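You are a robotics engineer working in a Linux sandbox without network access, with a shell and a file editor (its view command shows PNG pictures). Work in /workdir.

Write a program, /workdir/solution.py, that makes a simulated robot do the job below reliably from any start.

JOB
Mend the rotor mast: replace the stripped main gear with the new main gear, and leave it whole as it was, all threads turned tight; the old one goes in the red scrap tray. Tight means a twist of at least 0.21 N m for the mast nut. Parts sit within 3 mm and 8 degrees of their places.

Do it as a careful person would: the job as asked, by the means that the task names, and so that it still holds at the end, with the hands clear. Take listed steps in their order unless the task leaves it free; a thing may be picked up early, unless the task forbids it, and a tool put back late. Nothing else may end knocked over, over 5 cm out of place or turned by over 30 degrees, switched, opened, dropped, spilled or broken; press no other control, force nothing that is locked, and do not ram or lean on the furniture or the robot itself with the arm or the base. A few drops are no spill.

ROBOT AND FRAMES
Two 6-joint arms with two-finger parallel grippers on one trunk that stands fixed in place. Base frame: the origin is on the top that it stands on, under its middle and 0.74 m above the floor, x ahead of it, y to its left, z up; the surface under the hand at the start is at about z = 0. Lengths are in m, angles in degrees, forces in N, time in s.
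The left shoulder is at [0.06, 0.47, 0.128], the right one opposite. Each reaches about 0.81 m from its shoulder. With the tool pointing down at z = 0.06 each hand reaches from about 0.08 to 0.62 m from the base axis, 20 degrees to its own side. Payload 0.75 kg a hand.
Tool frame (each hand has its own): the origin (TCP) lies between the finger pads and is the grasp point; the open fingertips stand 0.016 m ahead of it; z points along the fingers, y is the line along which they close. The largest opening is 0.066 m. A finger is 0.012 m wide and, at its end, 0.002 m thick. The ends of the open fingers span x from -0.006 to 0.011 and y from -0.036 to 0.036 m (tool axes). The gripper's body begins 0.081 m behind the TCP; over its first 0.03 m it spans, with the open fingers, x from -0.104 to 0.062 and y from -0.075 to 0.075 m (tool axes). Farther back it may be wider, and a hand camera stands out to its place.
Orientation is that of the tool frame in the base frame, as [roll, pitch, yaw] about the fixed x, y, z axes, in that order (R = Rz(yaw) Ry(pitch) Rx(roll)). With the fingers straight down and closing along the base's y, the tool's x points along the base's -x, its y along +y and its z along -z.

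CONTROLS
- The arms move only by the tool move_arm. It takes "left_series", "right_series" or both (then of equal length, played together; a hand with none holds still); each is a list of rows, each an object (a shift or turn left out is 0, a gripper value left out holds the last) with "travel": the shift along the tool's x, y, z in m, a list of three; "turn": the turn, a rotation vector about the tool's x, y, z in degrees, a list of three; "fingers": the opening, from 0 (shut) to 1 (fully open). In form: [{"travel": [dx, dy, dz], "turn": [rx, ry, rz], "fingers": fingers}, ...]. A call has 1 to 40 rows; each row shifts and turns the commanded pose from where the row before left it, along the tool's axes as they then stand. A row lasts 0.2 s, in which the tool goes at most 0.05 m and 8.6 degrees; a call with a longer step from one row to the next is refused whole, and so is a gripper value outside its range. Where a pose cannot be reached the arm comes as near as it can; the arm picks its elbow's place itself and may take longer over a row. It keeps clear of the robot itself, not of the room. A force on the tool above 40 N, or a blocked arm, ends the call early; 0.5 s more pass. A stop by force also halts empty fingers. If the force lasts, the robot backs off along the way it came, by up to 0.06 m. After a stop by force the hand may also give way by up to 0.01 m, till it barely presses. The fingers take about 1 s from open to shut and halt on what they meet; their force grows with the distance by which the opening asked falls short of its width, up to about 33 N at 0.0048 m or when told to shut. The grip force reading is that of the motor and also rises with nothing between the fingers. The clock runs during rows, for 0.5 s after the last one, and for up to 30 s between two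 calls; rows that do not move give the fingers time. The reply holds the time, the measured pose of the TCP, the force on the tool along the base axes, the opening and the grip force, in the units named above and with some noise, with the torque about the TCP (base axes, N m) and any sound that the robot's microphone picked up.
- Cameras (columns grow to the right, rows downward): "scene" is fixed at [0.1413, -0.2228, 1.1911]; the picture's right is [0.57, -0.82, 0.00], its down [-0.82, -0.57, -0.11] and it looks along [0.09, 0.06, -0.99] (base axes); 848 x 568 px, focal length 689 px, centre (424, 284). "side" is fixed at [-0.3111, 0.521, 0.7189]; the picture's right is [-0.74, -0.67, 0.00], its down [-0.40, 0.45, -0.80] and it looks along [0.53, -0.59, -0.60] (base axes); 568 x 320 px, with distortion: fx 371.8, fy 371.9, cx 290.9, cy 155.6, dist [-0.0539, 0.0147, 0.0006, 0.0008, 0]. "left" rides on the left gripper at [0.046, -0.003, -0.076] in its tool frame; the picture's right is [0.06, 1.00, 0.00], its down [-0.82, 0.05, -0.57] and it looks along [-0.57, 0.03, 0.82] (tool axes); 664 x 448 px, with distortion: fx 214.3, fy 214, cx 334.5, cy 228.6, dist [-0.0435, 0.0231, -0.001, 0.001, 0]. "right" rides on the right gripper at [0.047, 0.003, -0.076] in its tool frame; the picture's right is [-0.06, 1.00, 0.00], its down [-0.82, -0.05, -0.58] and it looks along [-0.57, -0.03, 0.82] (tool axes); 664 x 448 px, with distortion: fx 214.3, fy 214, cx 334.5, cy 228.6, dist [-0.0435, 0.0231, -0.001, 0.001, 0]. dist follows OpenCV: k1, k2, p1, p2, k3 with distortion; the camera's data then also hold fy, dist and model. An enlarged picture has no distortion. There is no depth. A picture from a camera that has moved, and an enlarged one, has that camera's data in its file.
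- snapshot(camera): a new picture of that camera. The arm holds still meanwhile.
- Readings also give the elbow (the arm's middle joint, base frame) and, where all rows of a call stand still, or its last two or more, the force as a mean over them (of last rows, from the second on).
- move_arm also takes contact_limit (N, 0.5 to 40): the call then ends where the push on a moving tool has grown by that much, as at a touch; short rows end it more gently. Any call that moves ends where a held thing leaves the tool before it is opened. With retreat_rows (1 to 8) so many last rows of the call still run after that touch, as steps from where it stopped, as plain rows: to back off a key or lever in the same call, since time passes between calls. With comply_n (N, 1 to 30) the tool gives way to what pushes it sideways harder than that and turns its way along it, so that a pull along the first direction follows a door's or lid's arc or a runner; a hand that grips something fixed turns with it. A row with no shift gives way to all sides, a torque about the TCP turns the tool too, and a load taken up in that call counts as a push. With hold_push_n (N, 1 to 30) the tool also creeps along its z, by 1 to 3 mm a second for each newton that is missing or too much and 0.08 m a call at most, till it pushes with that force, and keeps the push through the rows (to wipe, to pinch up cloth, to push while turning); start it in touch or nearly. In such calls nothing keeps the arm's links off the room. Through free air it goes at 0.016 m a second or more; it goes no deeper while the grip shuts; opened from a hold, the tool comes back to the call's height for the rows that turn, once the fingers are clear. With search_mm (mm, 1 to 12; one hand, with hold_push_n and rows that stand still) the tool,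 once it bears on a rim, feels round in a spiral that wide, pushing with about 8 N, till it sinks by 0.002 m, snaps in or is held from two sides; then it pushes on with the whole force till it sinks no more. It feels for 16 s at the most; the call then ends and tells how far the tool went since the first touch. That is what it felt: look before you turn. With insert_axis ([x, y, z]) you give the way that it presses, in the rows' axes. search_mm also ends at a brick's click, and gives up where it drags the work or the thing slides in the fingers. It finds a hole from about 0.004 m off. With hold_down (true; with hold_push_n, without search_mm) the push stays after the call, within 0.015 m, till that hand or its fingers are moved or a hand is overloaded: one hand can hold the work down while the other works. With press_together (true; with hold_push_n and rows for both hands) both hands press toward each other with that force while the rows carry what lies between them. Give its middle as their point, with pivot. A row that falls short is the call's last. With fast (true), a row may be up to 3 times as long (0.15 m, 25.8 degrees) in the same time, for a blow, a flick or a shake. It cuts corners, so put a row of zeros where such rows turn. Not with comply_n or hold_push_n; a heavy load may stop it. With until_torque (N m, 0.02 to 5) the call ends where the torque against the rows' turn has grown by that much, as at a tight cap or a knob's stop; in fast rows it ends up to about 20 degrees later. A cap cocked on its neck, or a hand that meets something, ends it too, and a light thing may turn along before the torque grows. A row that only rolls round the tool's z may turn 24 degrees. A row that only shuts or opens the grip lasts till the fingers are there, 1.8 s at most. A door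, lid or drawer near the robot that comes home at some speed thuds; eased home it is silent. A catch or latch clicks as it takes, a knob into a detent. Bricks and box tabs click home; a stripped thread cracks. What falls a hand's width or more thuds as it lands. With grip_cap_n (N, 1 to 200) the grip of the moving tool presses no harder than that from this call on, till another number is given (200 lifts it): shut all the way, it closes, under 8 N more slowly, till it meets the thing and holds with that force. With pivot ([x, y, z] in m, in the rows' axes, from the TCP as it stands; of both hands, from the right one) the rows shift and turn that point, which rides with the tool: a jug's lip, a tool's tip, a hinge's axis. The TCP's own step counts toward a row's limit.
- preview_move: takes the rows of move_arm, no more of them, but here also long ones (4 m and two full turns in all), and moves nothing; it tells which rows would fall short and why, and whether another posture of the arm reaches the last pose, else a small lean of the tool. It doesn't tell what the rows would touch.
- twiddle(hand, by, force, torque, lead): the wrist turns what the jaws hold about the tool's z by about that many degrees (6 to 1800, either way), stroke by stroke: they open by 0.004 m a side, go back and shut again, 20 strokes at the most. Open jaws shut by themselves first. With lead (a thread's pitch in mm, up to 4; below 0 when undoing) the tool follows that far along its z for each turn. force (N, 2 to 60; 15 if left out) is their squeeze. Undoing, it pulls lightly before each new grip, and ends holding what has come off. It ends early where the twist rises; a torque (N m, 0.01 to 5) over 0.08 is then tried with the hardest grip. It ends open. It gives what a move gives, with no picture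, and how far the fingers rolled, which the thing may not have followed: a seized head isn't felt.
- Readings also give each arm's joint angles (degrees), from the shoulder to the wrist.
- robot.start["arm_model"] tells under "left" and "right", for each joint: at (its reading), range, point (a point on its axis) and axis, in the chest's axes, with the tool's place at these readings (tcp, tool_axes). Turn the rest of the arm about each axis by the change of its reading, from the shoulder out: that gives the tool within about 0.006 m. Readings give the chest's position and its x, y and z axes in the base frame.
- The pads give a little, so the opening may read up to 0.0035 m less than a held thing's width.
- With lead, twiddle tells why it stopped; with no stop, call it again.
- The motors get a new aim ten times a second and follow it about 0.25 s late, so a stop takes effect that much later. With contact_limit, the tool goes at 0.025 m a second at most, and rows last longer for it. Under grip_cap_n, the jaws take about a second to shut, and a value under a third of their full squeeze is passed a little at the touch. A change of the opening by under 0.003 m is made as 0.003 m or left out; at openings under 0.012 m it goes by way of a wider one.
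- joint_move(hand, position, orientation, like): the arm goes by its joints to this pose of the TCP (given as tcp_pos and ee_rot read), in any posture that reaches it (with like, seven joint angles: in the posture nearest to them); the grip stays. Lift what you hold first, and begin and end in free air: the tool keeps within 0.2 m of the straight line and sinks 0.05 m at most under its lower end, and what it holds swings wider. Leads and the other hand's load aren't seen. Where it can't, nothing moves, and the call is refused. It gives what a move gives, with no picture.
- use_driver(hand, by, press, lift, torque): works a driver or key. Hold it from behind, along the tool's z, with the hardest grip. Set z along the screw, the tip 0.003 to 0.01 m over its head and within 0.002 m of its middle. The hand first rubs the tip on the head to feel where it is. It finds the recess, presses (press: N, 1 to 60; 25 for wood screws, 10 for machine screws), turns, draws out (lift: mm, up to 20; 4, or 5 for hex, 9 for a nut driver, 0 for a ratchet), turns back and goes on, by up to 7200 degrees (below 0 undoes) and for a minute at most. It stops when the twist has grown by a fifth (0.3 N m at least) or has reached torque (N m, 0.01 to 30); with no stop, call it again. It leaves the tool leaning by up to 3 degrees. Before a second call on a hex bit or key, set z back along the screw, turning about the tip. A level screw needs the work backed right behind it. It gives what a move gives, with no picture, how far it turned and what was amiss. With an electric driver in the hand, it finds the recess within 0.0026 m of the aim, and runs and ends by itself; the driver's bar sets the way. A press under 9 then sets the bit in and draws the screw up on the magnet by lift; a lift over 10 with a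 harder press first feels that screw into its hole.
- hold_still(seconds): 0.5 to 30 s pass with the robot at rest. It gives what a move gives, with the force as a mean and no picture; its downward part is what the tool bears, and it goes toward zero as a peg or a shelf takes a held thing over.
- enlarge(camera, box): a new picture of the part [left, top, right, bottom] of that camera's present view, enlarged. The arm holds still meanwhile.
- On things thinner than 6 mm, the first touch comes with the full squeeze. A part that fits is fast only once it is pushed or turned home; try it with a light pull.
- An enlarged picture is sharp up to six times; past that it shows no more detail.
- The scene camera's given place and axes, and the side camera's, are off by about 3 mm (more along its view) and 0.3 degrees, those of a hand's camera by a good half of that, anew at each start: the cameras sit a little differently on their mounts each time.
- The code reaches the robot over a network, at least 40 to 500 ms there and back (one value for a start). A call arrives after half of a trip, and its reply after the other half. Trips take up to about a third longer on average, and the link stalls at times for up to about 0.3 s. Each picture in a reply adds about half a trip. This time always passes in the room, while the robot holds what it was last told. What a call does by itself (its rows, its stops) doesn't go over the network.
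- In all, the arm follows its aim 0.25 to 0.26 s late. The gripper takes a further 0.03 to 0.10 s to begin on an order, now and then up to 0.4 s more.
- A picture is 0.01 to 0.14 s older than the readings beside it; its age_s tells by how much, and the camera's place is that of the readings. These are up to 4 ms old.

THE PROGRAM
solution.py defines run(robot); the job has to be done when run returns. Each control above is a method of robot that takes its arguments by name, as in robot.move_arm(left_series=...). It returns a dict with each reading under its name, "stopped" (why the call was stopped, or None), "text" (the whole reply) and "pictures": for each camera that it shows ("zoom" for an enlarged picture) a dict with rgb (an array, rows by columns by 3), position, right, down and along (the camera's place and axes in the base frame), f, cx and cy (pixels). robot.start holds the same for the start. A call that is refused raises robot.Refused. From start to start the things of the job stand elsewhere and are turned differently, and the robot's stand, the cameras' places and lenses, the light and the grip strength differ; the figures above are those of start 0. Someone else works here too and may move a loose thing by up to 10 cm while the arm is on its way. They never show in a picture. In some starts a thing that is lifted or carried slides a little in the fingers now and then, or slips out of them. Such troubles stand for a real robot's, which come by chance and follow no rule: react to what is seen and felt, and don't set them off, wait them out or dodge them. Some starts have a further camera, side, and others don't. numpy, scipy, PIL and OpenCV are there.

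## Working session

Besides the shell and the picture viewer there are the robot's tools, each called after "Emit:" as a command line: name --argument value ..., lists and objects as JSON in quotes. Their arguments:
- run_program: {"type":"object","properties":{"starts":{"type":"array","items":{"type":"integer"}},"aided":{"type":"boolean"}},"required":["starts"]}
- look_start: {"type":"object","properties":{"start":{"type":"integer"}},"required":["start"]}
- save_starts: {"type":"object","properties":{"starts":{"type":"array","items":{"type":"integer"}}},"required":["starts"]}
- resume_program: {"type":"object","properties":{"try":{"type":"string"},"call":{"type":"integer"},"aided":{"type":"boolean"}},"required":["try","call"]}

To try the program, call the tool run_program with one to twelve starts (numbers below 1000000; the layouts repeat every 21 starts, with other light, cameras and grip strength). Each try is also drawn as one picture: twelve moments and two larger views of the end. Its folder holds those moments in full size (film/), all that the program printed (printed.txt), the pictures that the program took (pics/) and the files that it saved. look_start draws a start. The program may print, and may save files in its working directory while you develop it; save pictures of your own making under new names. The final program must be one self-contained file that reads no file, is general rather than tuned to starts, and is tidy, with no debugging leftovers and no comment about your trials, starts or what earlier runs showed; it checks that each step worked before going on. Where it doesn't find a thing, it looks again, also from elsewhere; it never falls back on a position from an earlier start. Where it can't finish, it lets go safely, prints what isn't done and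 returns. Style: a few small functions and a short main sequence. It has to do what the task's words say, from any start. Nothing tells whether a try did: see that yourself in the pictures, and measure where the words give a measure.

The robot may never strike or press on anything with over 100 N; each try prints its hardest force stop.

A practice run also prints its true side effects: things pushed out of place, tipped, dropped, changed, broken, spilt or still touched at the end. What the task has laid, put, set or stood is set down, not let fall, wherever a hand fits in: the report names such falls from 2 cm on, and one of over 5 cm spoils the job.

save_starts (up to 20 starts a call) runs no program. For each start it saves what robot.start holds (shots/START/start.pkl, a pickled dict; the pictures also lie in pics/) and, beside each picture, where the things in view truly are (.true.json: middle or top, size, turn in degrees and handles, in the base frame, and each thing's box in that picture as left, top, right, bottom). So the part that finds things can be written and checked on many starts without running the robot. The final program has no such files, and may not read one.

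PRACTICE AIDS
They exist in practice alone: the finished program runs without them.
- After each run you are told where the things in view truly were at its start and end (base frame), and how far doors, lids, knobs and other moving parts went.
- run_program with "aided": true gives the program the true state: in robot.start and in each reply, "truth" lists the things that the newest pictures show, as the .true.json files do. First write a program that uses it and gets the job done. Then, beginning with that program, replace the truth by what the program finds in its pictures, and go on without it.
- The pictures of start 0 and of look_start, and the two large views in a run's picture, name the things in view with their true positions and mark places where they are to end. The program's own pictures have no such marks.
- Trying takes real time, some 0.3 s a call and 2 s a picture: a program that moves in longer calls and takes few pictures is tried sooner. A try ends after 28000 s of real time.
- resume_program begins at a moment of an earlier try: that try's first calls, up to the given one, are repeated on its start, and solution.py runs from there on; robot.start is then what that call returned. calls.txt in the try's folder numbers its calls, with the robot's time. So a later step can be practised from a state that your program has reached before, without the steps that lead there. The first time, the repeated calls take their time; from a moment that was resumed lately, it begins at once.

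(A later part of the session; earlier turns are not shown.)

View /workdir/dev/m6.png

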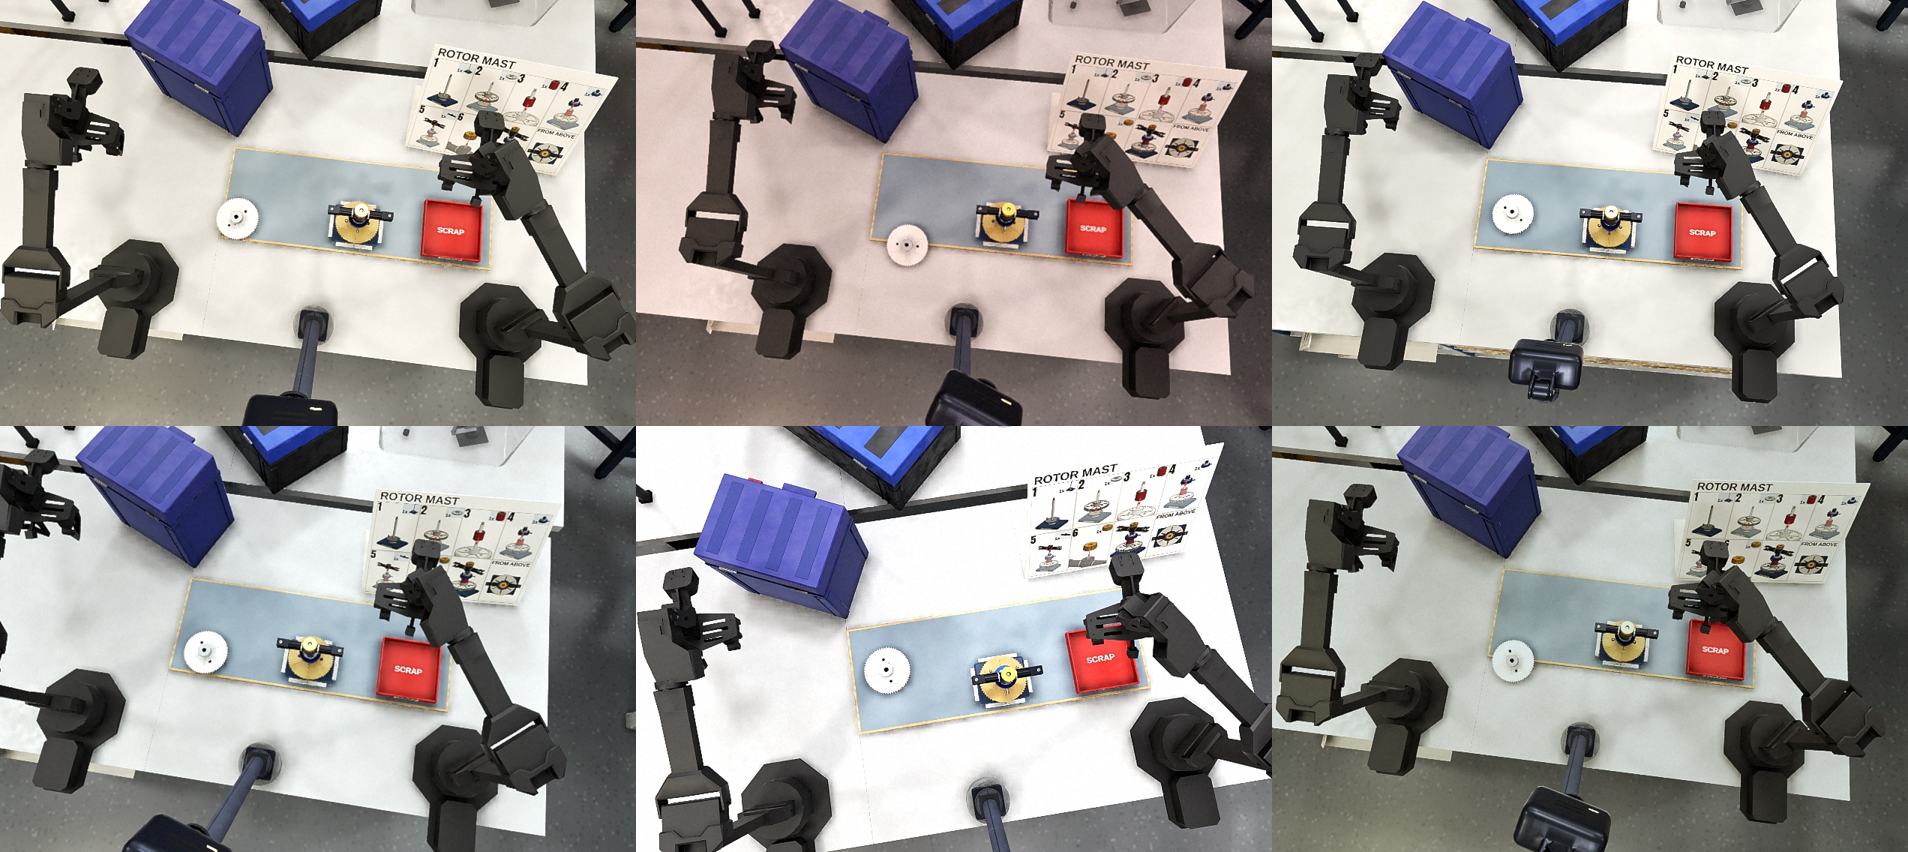

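```bash
cd /workdir; cat > solution.py <<'E'
import numpy as np
from PIL import Image
def run(robot):
    def z(cam,box,name):
        r=robot.enlarge(camera=cam,box=box)
        p=r['pictures']['zoom']
        print(name,{k:(v if k!='rgb' else v.shape) for k,v in p.items()}, r['t'])
        Image.fromarray(p['rgb']).save(name+'.png')
        return r
    r=z('scene',[530,50,848,340],'leaf')
    print(r['text'])
    print(r.keys())
    z('scene',[340,190,460,300],'mast')
    z('side',[240,110,330,200],'mast_side')
    z('side',[150,210,220,280],'gear_side')
    z('right',[370,20,590,160],'mast_right')
    z('left',[100,50,300,170],'mast_left')
    z('left',[400,80,510,180],'gear_left')
    print([m for m in dir(robot) if not m.startswith('_')])
E
```

```text
(no output)
```

Emit:
run_program --starts '[0]' --aided true

```text
start 0: the program crashed; ended at 1 s after 1 calls; force stops 0; side effects: none; picture: runs/002_start0/film.png
truly, at the start (base frame, m): main gear middle [0.272, 0.258, 0.024], turned -121.0 degrees; bearing block middle [0.27, -0.08, 0.088], turned -90.0 degrees; swashplate middle [0.266, -0.08, 0.12], turned -90.0 degrees; rotor head middle [0.27, -0.08, 0.152], turned -90.0 degrees; mast nut middle [0.27, -0.08, 0.174], turned -90.0 degrees; stripped main gear middle [0.27, -0.08, 0.06], turned -90.0 degrees; red scrap tray inside top [0.285, -0.33, 0.014], turned -90.0 degrees; mast stand middle [0.27, -0.08, 0.093], turned -90.0 degrees; scrap tray middle [0.285, -0.33, 0.023], turned -90.0 degrees; rotor project board middle [0.325, -0.08, 0.01], turned -90.0 degrees; rotor leaflet middle [0.575, -0.415, 0.133], turned -92.0 degrees; blue tool box lid middle [0.623, 0.355, 0.27], turned to -0.0 degrees (shut 0.0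, open 100.0)
truly, at the end (base frame, m): main gear middle [0.272, 0.258, 0.024], turned -121.0 degrees; bearing block middle [0.27, -0.08, 0.088], turned -90.0 degrees; swashplate middle [0.266, -0.08, 0.12], turned -90.0 degrees; rotor head middle [0.27, -0.08, 0.152], turned -90.0 degrees; mast nut middle [0.27, -0.08, 0.174], turned -90.0 degrees; stripped main gear middle [0.27, -0.08, 0.06], turned -90.0 degrees; red scrap tray inside top [0.285, -0.33, 0.014], turned -90.0 degrees; mast stand middle [0.27, -0.08, 0.093], turned -90.0 degrees; scrap tray middle [0.285, -0.33, 0.023], turned -90.0 degrees; rotor project board middle [0.325, -0.08, 0.01], turned -90.0 degrees; rotor leaflet middle [0.575, -0.415, 0.133], turned -92.0 degrees; blue tool box lid middle [0.623, 0.355, 0.27], turned to -0.0 degrees (shut 0.0, open 100.0)
truly, parts that move: blue tool box lid turns from 0 (shut) to 100 (open) degrees: -0 at the start, -0 to -0 on the way, -0 at the end
Traceback (most recent call last):
  File "solution.py", line 10, in run
    r=z('scene',[530,50,848,340],'leaf')
  File "solution.py", line 7, in z
    print(name,{k:(v if k!='rgb' else v.shape) for k,v in p.items()}, r['t'])
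                                                                      ~^^^^^
KeyError: 't'
```

```bash
cd /workdir; sed -i "s/, r\['t'\])/)/" solution.py; cat solution.py | head -8
```

```text
import numpy as np
from PIL import Image
def run(robot):
    def z(cam,box,name):
        r=robot.enlarge(camera=cam,box=box)
        p=r['pictures']['zoom']
        print(name,{k:(v if k!='rgb' else v.shape) for k,v in p.items()})
        Image.fromarray(p['rgb']).save(name+'.png')
```

Emit:
run_program --starts '[0]' --aided true

```text
start 0: the program ran to its end; ended at 5 s after 7 calls; force stops 0; side effects: none; picture: runs/003_start0/film.png
truly, at the start (base frame, m): main gear middle [0.272, 0.258, 0.024], turned -121.0 degrees; bearing block middle [0.27, -0.08, 0.088], turned -90.0 degrees; swashplate middle [0.266, -0.08, 0.12], turned -90.0 degrees; rotor head middle [0.27, -0.08, 0.152], turned -90.0 degrees; mast nut middle [0.27, -0.08, 0.174], turned -90.0 degrees; stripped main gear middle [0.27, -0.08, 0.06], turned -90.0 degrees; red scrap tray inside top [0.285, -0.33, 0.014], turned -90.0 degrees; mast stand middle [0.27, -0.08, 0.093], turned -90.0 degrees; scrap tray middle [0.285, -0.33, 0.023], turned -90.0 degrees; rotor project board middle [0.325, -0.08, 0.01], turned -90.0 degrees; rotor leaflet middle [0.575, -0.415, 0.133], turned -92.0 degrees; blue tool box lid middle [0.623, 0.355, 0.27], turned to -0.0 degrees (shut 0.0, open 100.0)
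truly, at the end (base frame, m): main gear middle [0.272, 0.258, 0.024], turned -121.0 degrees; bearing block middle [0.27, -0.08, 0.088], turned -90.0 degrees; swashplate middle [0.266, -0.08, 0.12], turned -90.0 degrees; rotor head middle [0.27, -0.08, 0.152], turned -90.0 degrees; mast nut middle [0.27, -0.08, 0.174], turned -90.0 degrees; stripped main gear middle [0.27, -0.08, 0.06], turned -90.0 degrees; red scrap tray inside top [0.285, -0.33, 0.014], turned -90.0 degrees; mast stand middle [0.27, -0.08, 0.093], turned -90.0 degrees; scrap tray middle [0.285, -0.33, 0.023], turned -90.0 degrees; rotor project board middle [0.325, -0.08, 0.01], turned -90.0 degrees; rotor leaflet middle [0.575, -0.415, 0.133], turned -92.0 degrees; blue tool box lid middle [0.623, 0.355, 0.27], turned to -0.0 degrees (shut 0.0, open 100.0)
truly, parts that move: blue tool box lid turns from 0 (shut) to 100 (open) degrees: -0 at the start, -0 to -0 on the way, -0 at the end
leaf {'position': array([ 0.1413, -0.2228,  1.1911]), 'right': array([ 0.5703, -0.8214,  0.    ]), 'down': array([-0.8168, -0.5671, -0.1057]), 'along': array([ 0.0868,  0.0603, -0.9944]), 'f': 1349.2, 'cx': 17.5, 'cy': 458.3, 'age_s': 0.087, 'rgb': (568, 848, 3)}
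1.96 times; it has an f, cx and cy of its own
dict_keys(['stopped', 'text', '1.96 times; it has an f, cx and cy of its own', 'truth', 'pictures'])
mast {'position': array([ 0.1413, -0.2228,  1.1911]), 'right': array([ 0.5703, -0.8214,  0.    ]), 'down': array([-0.8168, -0.5671, -0.1057]), 'along': array([ 0.0868,  0.0603, -0.9944]), 'f': 3556.9, 'cx': 547.9, 'cy': 485.4, 'age_s': 0.105, 'rgb': (568, 848, 3)}
mast_side {'position': array([-0.3111,  0.521 ,  0.7189]), 'right': array([-0.7446, -0.6675,  0.    ]), 'down': array([-0.402 ,  0.4484, -0.7983]), 'along': array([ 0.5329, -0.5944, -0.6022]), 'f': 1316.3, 'cx': 305.0, 'cy': 161.6, 'age_s': 0.125, 'rgb': (319, 568, 3)}
gear_side {'position': array([-0.3111,  0.521 ,  0.7189]), 'right': array([-0.7446, -0.6675,  0.    ]), 'down': array([-0.402 ,  0.4484, -0.7983]), 'along': array([ 0.5329, -0.5944, -0.6022]), 'f': 1660.4, 'cx': 761.8, 'cy': -243.8, 'age_s': 0.087, 'rgb': (319, 568, 3)}
mast_right {'position': array([ 0.2411, -0.2018,  0.3871]), 'right': array([ 0.0566,  0.9983, -0.0088]), 'down': array([ 0.82  , -0.0414,  0.5709]), 'along': array([ 0.5696, -0.0395, -0.8209]), 'f': 641.3, 'cx': -106.6, 'cy': 644.4, 'age_s': 0.018, 'rgb': (447, 664, 3)}
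mast_left {'position': array([0.2369, 0.0656, 0.3821]), 'right': array([-0.0592,  0.9982,  0.0135]), 'down': array([0.8194, 0.0407, 0.5718]), 'along': array([ 0.5702,  0.0449, -0.8202]), 'f': 695.5, 'cx': 776.4, 'cy': 614.5, 'age_s': 0.029, 'rgb': (447, 664, 3)}
gear_left {'position': array([0.2368, 0.0656, 0.3821]), 'right': array([-0.0591,  0.9982,  0.0134]), 'down': array([0.8193, 0.0408, 0.5719]), 'along': array([ 0.5703,  0.0448, -0.8202]), 'f': 935.5, 'cx': -201.2, 'cy': 660.3, 'age_s': 0.035, 'rgb': (447, 664, 3)}
['Refused', 'start']
```

```bash
cd /workdir; ls -R runs/003_start0; cat runs/003_start0/calls.txt; cat > dev/mont.py <<'E'
import sys
from PIL import Image
out=sys.argv[1]; n=int(sys.argv[2]); sc=float(sys.argv[3]); fs=sys.argv[4:]
ims=[Image.open(f).convert('RGB') for f in fs]
ims=[i.resize((int(i.width*sc),int(i.height*sc)),Image.LANCZOS) for i in ims]
w=max(i.width for i in ims);h=max(i.height for i in ims)
W=Image.new('RGB',(w*n,h*((len(ims)+n-1)//n)))
for k,i in enumerate(ims): W.paste(i,(w*(k%n),h*(k//n)))
W.save(out)
E
cd runs/003_start0; python3 ../../dev/mont.py ../../dev/a.png 1 2 leaf.png;  python3 ../../dev/mont.py ../../dev/b.png 2 1 mast.png mast_side.png gear_side.png mast_right.png mast_left.png gear_left.png
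```

```text
runs/003_start0:
calls.txt
film
film.png
gear_left.png
gear_side.png
leaf.png
mast.png
mast_left.png
mast_right.png
mast_side.png
pics
printed.txt
solution.py

runs/003_start0/film:
00_0s.png
01_0s.png
02_0s.png
03_0s.png
04_0s.png
05_0s.png
06_5s.png
07_5s.png
08_5s.png
09_5s.png
10_5s.png
11_5s.png

runs/003_start0/pics:
000_left.json
000_left.png
000_right.json
000_right.png
000_scene.json
000_scene.png
000_side.json
000_side.png
001_zoom.json
001_zoom.png
002_zoom.json
002_zoom.png
003_zoom.json
003_zoom.png
004_zoom.json
004_zoom.png
005_zoom.json
005_zoom.png
006_zoom.json
006_zoom.png
007_zoom.json
007_zoom.png
1 0.2 s enlarge
2 1.1 s enlarge
3 1.9 s enlarge
4 2.5 s enlarge
5 3.1 s enlarge
6 3.8 s enlarge
7 4.4 s enlarge
```

View /workdir/dev/a.png

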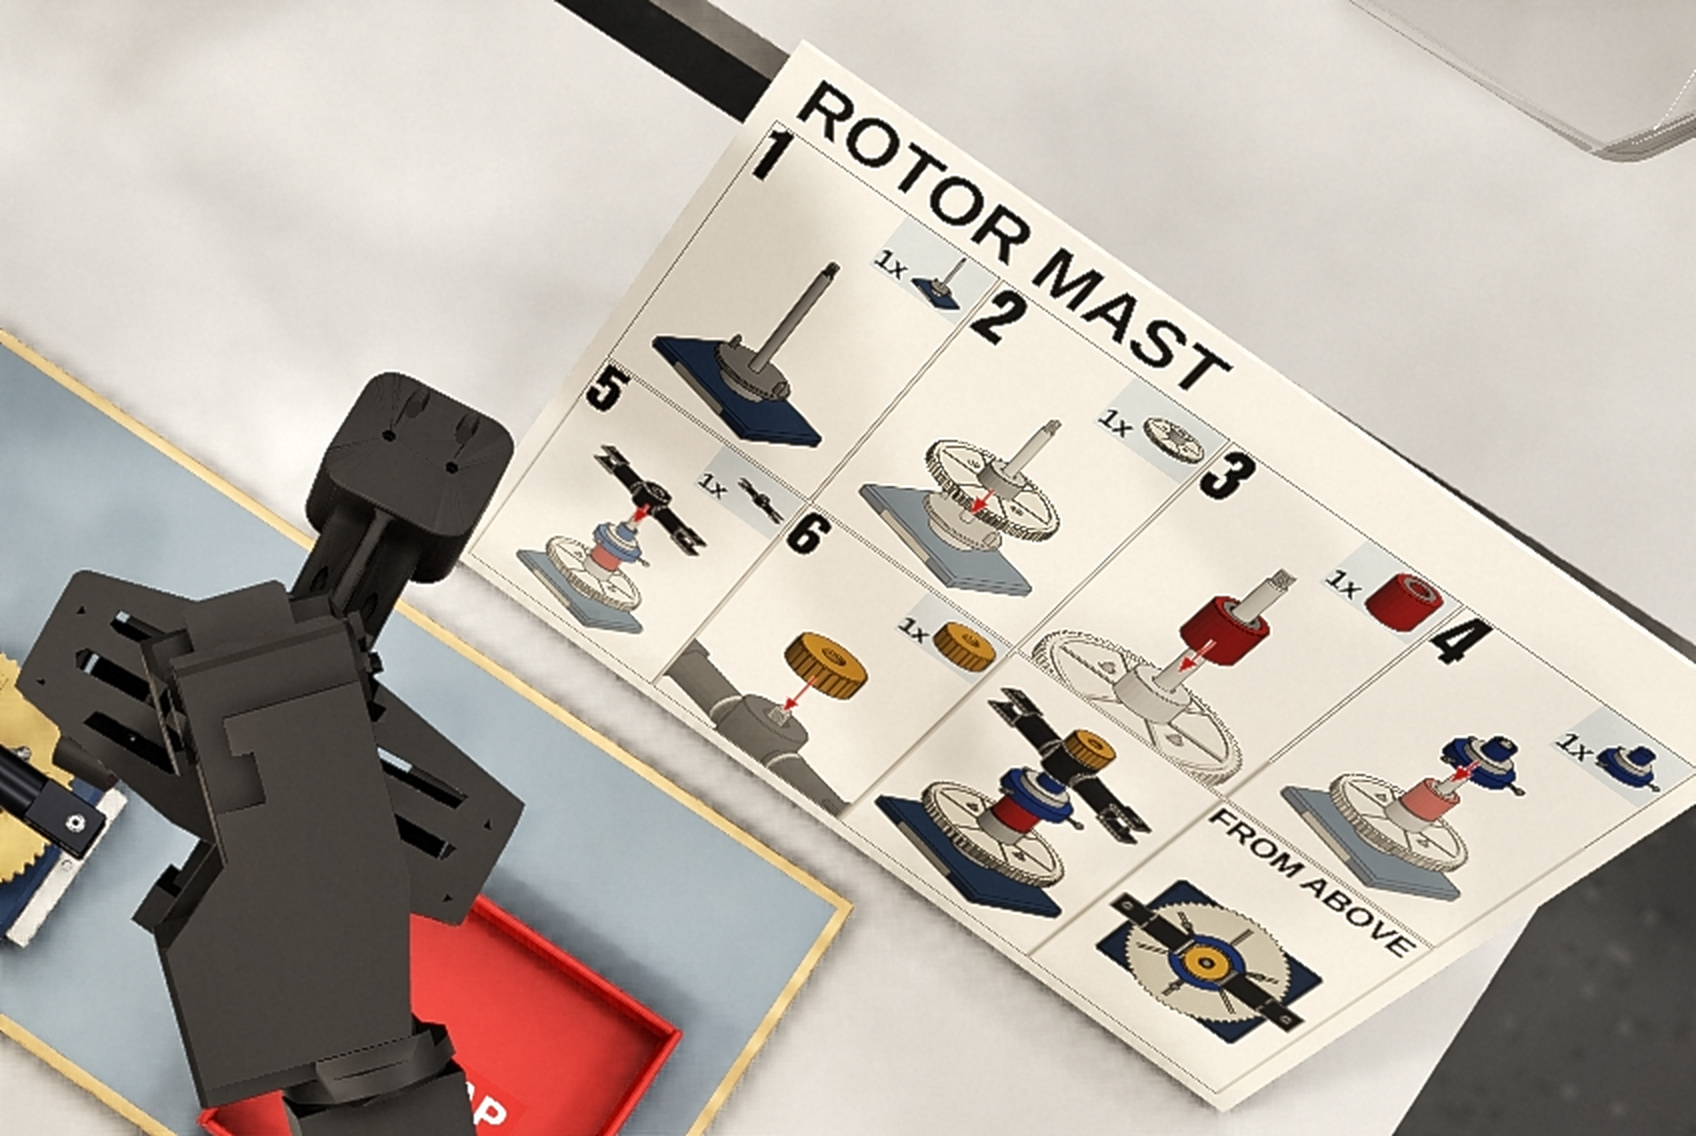

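View /workdir/dev/b.png

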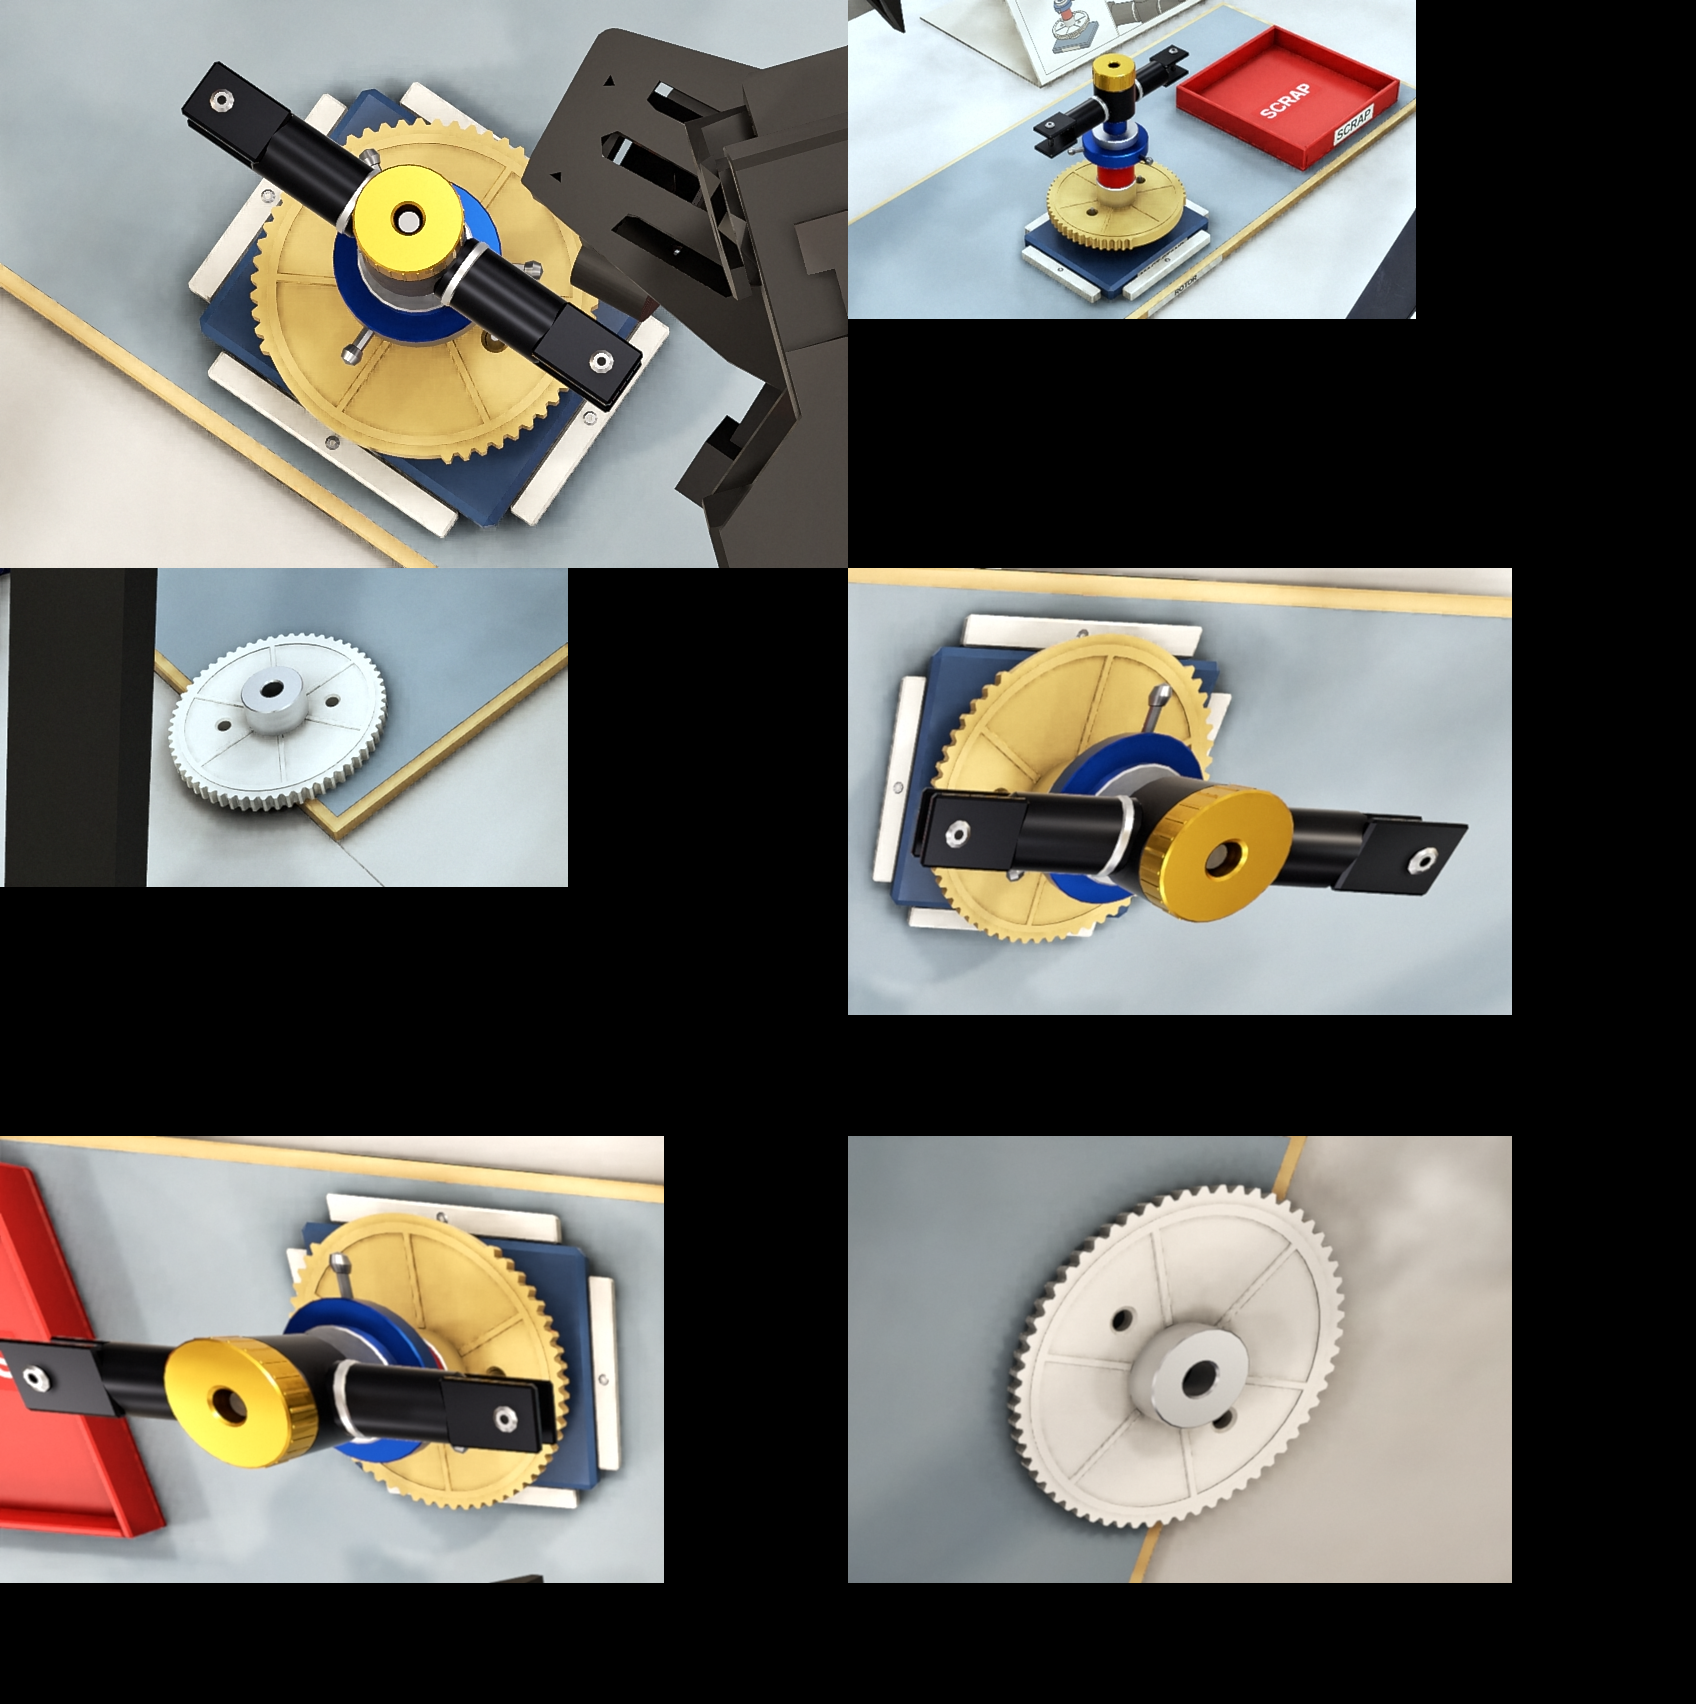

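```bash
cd /workdir; cat > dev/lib.py <<'E'
import numpy as np, pickle, time
from scipy.spatial.transform import Rotation as Rot
from PIL import Image
np.set_printoptions(precision=4,suppress=True,linewidth=200)
def tool(heading,tilt=0):
    # z leans forward along heading, -x (bracket) forward/up
    return (Rot.from_euler('z',heading,degrees=True)*Rot.from_euler('y',-tilt,degrees=True)).as_matrix()@np.diag([-1.,1,-1])
def rv(R): return Rot.from_matrix(R).as_rotvec(degrees=True)
def Rv(v): return Rot.from_rotvec(v,degrees=True).as_matrix()
class Dev:
    def __init__(s,robot):
        s.r=robot; s.last=robot.start; s.log=[]; s.n=0
        s.cmd={h:s.pose(h) for h in('left','right')} if 'left_tcp_pos' in s.last else {}
    def pose(s,h):
        return np.array(s.last[h+'_tcp_pos']),Rot.from_euler('xyz',s.last[h+'_ee_rot'],degrees=True).as_matrix()
    def call(s,name,**k):
        t=time.time()
        r=getattr(s.r,name)(**k); s.n+=1
        if 'left_tcp_pos' in r: s.last=r
        s.log.append((name,k,{a:b for a,b in r.items() if a!='pictures'},time.time()-t))
        return r
    def save(s): pickle.dump(s.log,open('log.pkl','wb'))
    def show(s,h,tag=''):
        p,R=s.pose(h); c,C=s.cmd[h]; r=s.last
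        print(f"[{s.n}] {tag} t={r['t']} p={p} err={np.round((p-c)*1000,1)} rot={np.round(rv(R@C.T),1)} F={r[h+'_wrist_force']} M={r[h+'_moment']} w={r[h+'_width']} g={r[h+'_finger_force']} stop={r['stopped']}")
    def rows(s,h,p,R,step=0.03,ang=7,fingers=None,tail=0):
        c,C=s.cmd[h]; p=np.array(p,float)
        w=rv(C.T@R); n=max(1,int(np.ceil(max(np.linalg.norm(p-c)/step,np.linalg.norm(w)/ang))))
        rows=[]
        for i in range(n):
            Ci=C@Rv(w*i/n)
            rows.append({'travel':(Ci.T@(p-c)/n).tolist(),'turn':(w/n).tolist()})
        if fingers is not None: rows[0]['fingers']=fingers
        rows+=[{'travel':[0,0,0]}]*tail
        s.cmd[h]=(p,R)
        return rows
    def go(s,h,p,R=None,step=0.03,fingers=None,tail=0,tag='',**k):
        if R is None: R=s.cmd[h][1]
        rows=s.rows(h,p,R,step,fingers=fingers,tail=tail)
        for i in range(0,len(rows),40):
            r=s.call('move_arm',**{h+'_series':rows[i:i+40]},**k)
            if r['stopped']: break
        s.show(h,tag); return r
    def zoom(s,cam,box,name=None):
        r=s.call('enlarge',camera=cam,box=[int(b) for b in box]); p=r['pictures']['zoom']
        if name: s.keep(p,name,r)
        return p
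    def snap(s,cam,name=None):
        r=s.call('snapshot',camera=cam); p=r['pictures'][cam]
        if name: s.keep(p,name,r)
        return p
    def keep(s,p,name,r=None):
        Image.fromarray(p['rgb']).save(name+'.png')
        pickle.dump((dict(p),{a:b for a,b in s.last.items() if a!='pictures'},(r or {}).get('truth')),open(name+'.pkl','wb'))
def proj(p,X):
    d=np.atleast_2d(X)-p['position']
    x,y,z=d@p['right'],d@p['down'],d@p['along']
    return np.c_[p['cx']+p['f']*x/z,p['cy']+p['f']*y/z]
E
cat > solution.py <<'E'
import sys; sys.path.insert(0,'/workdir/dev')
from lib import *
def run(robot):
    d=Dev(robot); h='right'
    r=d.go(h,d.cmd[h][0],tag='zero')
    print(r['text']); print(list(r['pictures']), d.log[-1][3])
    d.go(h,d.cmd[h][0],tag='zero')
    d.go(h,[0.27,-0.08,0.28],tool(62))
    d.go(h,d.cmd[h][0],tag='zero')
    d.go(h,d.cmd[h][0],tag='zero',tail=5)
    for ax in range(3):
        for k in [1]*6+[-1]*6:
            e=np.zeros(3); e[ax]=k*0.001
            d.go(h,d.cmd[h][0]+e,tag=f'step{ax} {k}')
    d.snap('right','v28')
    d.go(h,[0.27,-0.08,0.23],tool(62))
    d.snap('right','v23')
    d.snap('scene','s23')
    d.snap('side','side23')
    print([round(l[3],2) for l in d.log])
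    d.save()
E
```

```text
(no output)
```

Emit:
run_program --starts '[1]' --aided true

```text
start 1: the program ran to its end; ended at 51 s after 46 calls; force stops 0; side effects: none; picture: runs/004_start1/film.png
truly, at the start (base frame, m): main gear middle [0.284, 0.22, 0.024], turned 128.0 degrees; bearing block middle [0.27, -0.08, 0.088], turned -90.0 degrees; swashplate middle [0.266, -0.08, 0.12], turned -90.0 degrees; rotor head middle [0.27, -0.08, 0.152], turned -90.0 degrees; mast nut middle [0.27, -0.08, 0.174], turned -90.0 degrees; stripped main gear middle [0.27, -0.08, 0.06], turned -90.0 degrees; red scrap tray inside top [0.285, -0.33, 0.014], turned -90.0 degrees; blue tool box lid middle [0.623, 0.355, 0.27], turned to -0.0 degrees (shut 0.0, open 100.0); scrap tray middle [0.285, -0.33, 0.023], turned -90.0 degrees; blue tool box middle [0.631, 0.352, 0.115], turned 65.0 degrees; mast stand middle [0.27, -0.08, 0.093], turned -90.0 degrees; rotor project board middle [0.325, -0.08, 0.01], turned -90.0 degrees; rotor leaflet middle [0.568, -0.426, 0.133], turned -90.0 degrees
truly, at the end (base frame, m): main gear middle [0.284, 0.22, 0.024], turned 128.0 degrees; bearing block middle [0.27, -0.08, 0.088], turned -90.0 degrees; swashplate middle [0.266, -0.08, 0.12], turned -90.0 degrees; rotor head middle [0.27, -0.08, 0.152], turned -90.0 degrees; mast nut middle [0.27, -0.08, 0.174], turned -90.0 degrees; stripped main gear middle [0.27, -0.08, 0.06], turned -90.0 degrees; red scrap tray inside top [0.285, -0.33, 0.014], turned -90.0 degrees; mast stand middle [0.27, -0.08, 0.093], turned -90.0 degrees; rotor project board middle [0.325, -0.08, 0.01], turned -90.0 degrees; blue tool box lid middle [0.623, 0.355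, 0.27], turned to -0.0 degrees (shut 0.0, open 100.0); scrap tray middle [0.285, -0.33, 0.023], turned -90.0 degrees; blue tool box middle [0.631, 0.352, 0.115], turned 65.0 degrees
truly, parts that move: blue tool box lid turns from 0 (shut) to 100 (open) degrees: -0 at the start, -0 to -0 on the way, -0 at the end
 0.06, -0.03] w=0.0661 g=0.0 stop=None
[29] step1 -1 t=33.5 p=[ 0.2702 -0.0766  0.274 ] err=[ 0.2  3.4 -6. ] rot=[-0.8  0.3  0.1] F=[3.9, 6.3, 5.2] M=[-0.12, 0.15, 0.02] w=0.0661 g=0.0 stop=None
[30] step2 1 t=34.5 p=[ 0.2703 -0.0767  0.2737] err=[ 0.3  3.3 -7.3] rot=[-0.9  0.2  0.1] F=[1.8, 4.0, 1.1] M=[0.1, 0.02, -0.03] w=0.0661 g=0.2 stop=None
[31] step2 1 t=35.7 p=[ 0.2702 -0.077   0.2739] err=[ 0.2  3.  -8.1] rot=[-0.9  0.2  0.1] F=[-1.0, -2.8, -3.9] M=[0.13, -0.03, -0.01] w=0.0661 g=0.1 stop=None
[32] step2 1 t=36.8 p=[ 0.27   -0.0776  0.2749] err=[ 0.   2.4 -8.1] rot=[-1.   0.3  0.1] F=[-3.0, -5.3, -5.7] M=[0.17, -0.02, 0.02] w=0.0661 g=0.1 stop=None
[33] step2 1 t=37.9 p=[ 0.2701 -0.0779  0.2755] err=[ 0.1  2.1 -8.5] rot=[-1.1  0.3  0.1] F=[-2.5, -4.6, -5.0] M=[0.13, -0.04, 0.0] w=0.0661 g=0.1 stop=None
[34] step2 1 t=38.9 p=[ 0.2697 -0.0781  0.2768] err=[-0.3  1.9 -8.2] rot=[-1.   0.3  0.1] F=[-3.3, -5.6, -5.5] M=[0.15, 0.0, -0.02] w=0.0661 g=0.0 stop=None
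[35] step2 1 t=40.0 p=[ 0.2697 -0.0786  0.2783] err=[-0.3  1.4 -7.7] rot=[-1.1  0.3  0.1] F=[-2.8, -4.9, -6.3] M=[0.14, -0.05, 0.01] w=0.0661 g=0.1 stop=None
[36] step2 -1 t=41.0 p=[ 0.2696 -0.0785  0.2794] err=[-0.4  1.5 -5.6] rot=[-0.9  0.2  0.1] F=[-1.1, -2.8, -1.9] M=[0.03, 0.02, 0.01] w=0.0661 g=0.0 stop=None
[37] step2 -1 t=42.1 p=[ 0.2696 -0.0784  0.2796] err=[-0.4  1.6 -4.4] rot=[-0.8  0.2  0.1] F=[1.0, 2.1, 1.0] M=[-0.09, 0.07, -0.01] w=0.0661 g=0.1 stop=None
[38] step2 -1 t=43.1 p=[ 0.2699 -0.0779  0.2798] err=[-0.1  2.1 -3.2] rot=[-0.7  0.2  0.1] F=[1.5, 3.2, 1.0] M=[-0.09, 0.1, -0.01] w=0.0661 g=0.1 stop=None
[39] step2 -1 t=44.2 p=[ 0.2706 -0.0773  0.2783] err=[ 0.6  2.7 -3.7] rot=[-0.6  0.1  0.1] F=[3.2, 6.4, 3.9] M=[-0.13, 0.12, 0.02] w=0.0661 g=0.2 stop=None
[40] step2 -1 t=45.2 p=[ 0.2706 -0.0771  0.2766] err=[ 0.6  2.9 -4.4] rot=[-0.6  0.1  0.1] F=[3.3, 5.6, 4.6] M=[-0.09, 0.08, -0.02] w=0.0661 g=0.0 stop=None
[41] step2 -1 t=46.3 p=[ 0.2707 -0.0769  0.2762] err=[ 0.7  3.1 -3.8] rot=[-0.6  0.1  0.1] F=[3.0, 6.0, 5.3] M=[-0.12, 0.11, 0.02] w=0.0661 g=0.1 stop=None
[43]  t=48.3 p=[ 0.2713 -0.0753  0.2183] err=[  1.3   4.7 -11.7] rot=[-1.6  0.6  0.2] F=[4.3, 8.9, 2.2] M=[-0.08, 0.07, 0.01] w=0.0661 g=0.0 stop=None
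[0.74, 0.71, 1.84, 0.68, 1.99, 0.81, 0.78, 0.79, 1.36, 0.69, 0.9, 0.74, 0.9, 1.37, 0.83, 0.77, 0.84, 1.19, 1.41, 0.79, 0.81, 0.74, 0.8, 1.4, 0.8, 0.77, 0.75, 0.77, 1.42, 0.75, 0.76, 0.73, 0.74, 1.33, 0.86, 0.75, 0.73, 0.7, 1.35, 1.03, 0.75, 1.44, 1.15, 1.67, 1.48, 1.46]
```

```bash
cd /workdir/runs/004_start1; head -52 printed.txt | cut -c1-200; ls pics | wc -l; python3 ../../dev/mont.py ../../dev/b.png 2 1 v28.png v23.png s23.png side23.png
```

```text
[1] zero t=0.9 p=[ 0.3146 -0.2761  0.3113] err=[0. 0. 0.] rot=[0. 0. 0.] F=[0.4, 0.8, 0.5] M=[-0.06, 0.08, -0.04] w=0.0661 g=0.1 stop=None
t: 0.9
left_tcp_pos: [0.3973, 0.4706, 0.3063]
left_ee_rot: [-180.0, -0.6, 179.9]
left_wrist_force: [2.1, 0.3, 2.6]
left_mean force: [2.4, -0.01, 2.65]
left_moment: [-0.01, 0.12, 0.01]
left_width: 0.0661
left_finger_force: 0.0
left_joint angles: [-0.1, -2.0, 0.0, 77.3, 0.0, 105.3, -0.2]
left_elbow: [0.1089, 0.4701, 0.4301]
right_tcp_pos: [0.3146, -0.2761, 0.3113]
right_ee_rot: [-179.7, -0.4, -179.9]
right_wrist_force: [0.4, 0.8, 0.5]
right_mean force: [0.21, 0.25, 0.2]
right_moment: [-0.06, 0.08, -0.04]
right_width: 0.0661
right_finger_force: 0.1
right_joint angles: [37.3, -5.1, 0.0, 79.9, 0.1, 105.8, 37.1]
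right_elbow: [0.0859, -0.4499, 0.4321]
right joints allow a turn about the tool's z of: [130.0, -210.0]
chest position: [0.0002, -0.0002, 0.128]
chest axes: [[1.0, 0.0, 0.0], [0.0, 1.0, 0.0], [0.0, 0.0, 1.0]]
[] 0.7413983345031738
[2] zero t=2.0 p=[ 0.3147 -0.276   0.3113] err=[0.1 0.1 0. ] rot=[0. 0. 0.] F=[1.6, -0.4, 0.3] M=[-0.07, 0.07, 0.01] w=0.0661 g=0.0 stop=None
[3]  t=4.7 p=[ 0.2699 -0.0836  0.2805] err=[-0.1 -3.6  0.5] rot=[-0.1 -0.2 -0.4] F=[-4.0, -8.2, -6.1] M=[0.09, -0.09, -0.04] w=0.0661 g=0.2 stop=None
[4] zero t=5.8 p=[ 0.2697 -0.0829  0.2806] err=[-0.3 -2.9  0.6] rot=[-0.1 -0.2 -0.3] F=[-4.2, -8.2, -4.6] M=[0.1, -0.1, -0.01] w=0.0661 g=0.1 stop=None
[5] zero t=7.8 p=[ 0.2697 -0.0826  0.2809] err=[-0.3 -2.6  0.9] rot=[-0.  -0.2 -0.2] F=[-3.4, -6.1, -3.8] M=[0.09, -0.09, -0.03] w=0.0661 g=0.0 stop=None
[6] step0 1 t=8.8 p=[ 0.2697 -0.0818  0.28  ] err=[-1.3 -1.8  0. ] rot=[-0.1 -0.2 -0.1] F=[-4.4, -7.6, -6.1] M=[0.15, -0.1, -0.05] w=0.0661 g=0.0 stop=None
[7] step0 1 t=10.0 p=[ 0.2699 -0.0814  0.2805] err=[-2.1 -1.4  0.5] rot=[-0.1 -0.2 -0. ] F=[-4.2, -8.2, -5.4] M=[0.1, -0.08, -0.06] w=0.0661 g=0.0 stop=None
[8] step0 1 t=11.1 p=[ 0.2708 -0.0804  0.2808] err=[-2.2 -0.4  0.8] rot=[-0.1 -0.2 -0. ] F=[-4.9, -8.2, -6.1] M=[0.1, -0.09, -0.05] w=0.0661 g=0.1 stop=None
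[9] step0 1 t=12.1 p=[ 0.2722 -0.0808  0.2813] err=[-1.8 -0.8  1.3] rot=[-0.  -0.2  0.1] F=[-3.9, -8.3, -6.7] M=[0.09, -0.1, -0.04] w=0.0661 g=0.1 stop=None
[10] step0 1 t=13.2 p=[ 0.2734 -0.0807  0.2807] err=[-1.6 -0.7  0.7] rot=[-0.1 -0.2 -0. ] F=[-4.7, -8.2, -5.0] M=[0.08, -0.07, 0.01] w=0.0661 g=0.0 stop=None
[11] step0 1 t=14.3 p=[ 0.2742 -0.0805  0.2801] err=[-1.8 -0.5  0.1] rot=[-0.1 -0.2 -0. ] F=[-4.8, -8.2, -5.9] M=[0.08, -0.06, -0.03] w=0.0661 g=0.0 stop=None
[12] step0 -1 t=15.3 p=[ 0.2744 -0.0804  0.2803] err=[-0.6 -0.4  0.3] rot=[-0.1 -0.2 -0. ] F=[-2.3, -5.8, -3.9] M=[0.05, -0.08, -0.02] w=0.0661 g=0.1 stop=None
[13] step0 -1 t=16.5 p=[ 0.2744 -0.0803  0.2804] err=[ 0.4 -0.3  0.4] rot=[-0.1 -0.2 -0. ] F=[-1.1, -1.6, -1.5] M=[-0.01, -0.05, -0.04] w=0.0661 g=0.1 stop=None
[14] step0 -1 t=17.5 p=[ 0.2744 -0.0803  0.2803] err=[ 1.4 -0.3  0.3] rot=[-0.1 -0.2 -0. ] F=[-0.6, -0.4, -0.4] M=[0.0, -0.03, 0.03] w=0.0661 g=0.1 stop=None
[15] step0 -1 t=18.6 p=[ 0.2742 -0.0802  0.2802] err=[ 2.2 -0.2  0.2] rot=[-0.1 -0.2  0.1] F=[0.5, 0.9, 1.4] M=[-0.02, 0.0, -0.01] w=0.0661 g=0.2 stop=None
[16] step0 -1 t=19.6 p=[ 0.2735 -0.0804  0.2793] err=[ 2.5 -0.4 -0.7] rot=[-0.1 -0.   0.1] F=[1.6, 5.0, 3.8] M=[-0.15, 0.03, 0.03] w=0.0661 g=0.0 stop=None
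[17] step0 -1 t=20.7 p=[ 0.2724 -0.0797  0.279 ] err=[ 2.4  0.3 -1. ] rot=[-0.2  0.   0.1] F=[2.9, 5.1, 4.7] M=[-0.12, 0.06, 0.02] w=0.0661 g=0.1 stop=None
[18] step1 1 t=21.8 p=[ 0.2714 -0.0792  0.2788] err=[ 1.4 -0.2 -1.2] rot=[-0.3  0.1  0.1] F=[1.5, 3.4, 2.8] M=[-0.06, 0.01, 0.02] w=0.0661 g=0.1 stop=None
[19] step1 1 t=22.9 p=[ 0.271  -0.079   0.2787] err=[ 1.  -1.  -1.3] rot=[-0.3  0.1  0.1] F=[-2.6, -4.7, -4.6] M=[0.08, -0.04, 0.02] w=0.0661 g=0.1 stop=None
[20] step1 1 t=23.9 p=[ 0.2709 -0.0785  0.2807] err=[ 0.9 -1.5  0.7] rot=[-0.  -0.1  0.1] F=[-4.2, -8.1, -5.9] M=[0.12, -0.06, 0.02] w=0.0661 g=0.0 stop=None
[21] step1 1 t=25.0 p=[ 0.2702 -0.0781  0.281 ] err=[ 0.2 -2.1  1. ] rot=[-0.  -0.1  0.1] F=[-4.9, -8.7, -6.2] M=[0.13, -0.1, 0.01] w=0.0661 g=0.1 stop=None
[22] step1 1 t=26.0 p=[ 0.27   -0.076   0.2804] err=[ 0.  -1.   0.4] rot=[-0.  -0.1  0.1] F=[-4.1, -9.2, -5.7] M=[0.12, -0.07, 0.0] w=0.0661 g=0.2 stop=None
[23] step1 1 t=27.1 p=[ 0.2697 -0.0754  0.2808] err=[-0.3 -1.4  0.8] rot=[-0.  -0.1  0.1] F=[-3.9, -9.3, -6.3] M=[0.09, -0.08, 0.01] w=0.0661 g=0.1 stop=None
[24] step1 -1 t=28.1 p=[ 0.2696 -0.0753  0.281 ] err=[-0.4 -0.3  1. ] rot=[-0.  -0.1  0.1] F=[-2.8, -6.8, -5.8] M=[0.13, -0.07, -0.01] w=0.0661 g=0.0 stop=None
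[25] step1 -1 t=29.1 p=[ 0.2697 -0.0753  0.2811] err=[-0.3  0.7  1.1] rot=[-0.  -0.1  0.1] F=[-2.9, -5.1, -3.4] M=[0.09, -0.06, 0.0] w=0.0661 g=0.2 stop=None
[26] step1 -1 t=30.3 p=[ 0.2697 -0.0752  0.28  ] err=[-0.3  1.8  0. ] rot=[-0.1 -0.   0.1] F=[2.4, 3.9, 4.7] M=[-0.09, 0.03, -0.05] w=0.0661 g=0.0 stop=None
[27] step1 -1 t=31.3 p=[ 0.27   -0.0758  0.2784] err=[ 0.   2.2 -1.6] rot=[-0.4  0.1  0.1] F=[2.1, 5.8, 4.4] M=[-0.13, 0.08, -0.01] w=0.0661 g=0.0 stop=None
[28] step1 -1 t=32.4 p=[ 0.2703 -0.076   0.2756] err=[ 0.3  3.  -4.4] rot=[-0.6  0.2  0.1] F=[3.8, 6.2, 3.8] M=[-0.08, 0.06, -0.03] w=0.0661 g=0.0 stop=None
[29] step1 -1 t=33.5 p=[ 0.2702 -0.0766  0.274 ] err=[ 0.2  3.4 -6. ] rot=[-0.8  0.3  0.1] F=[3.9, 6.3, 5.2] M=[-0.12, 0.15, 0.02] w=0.0661 g=0.0 stop=None
16
```

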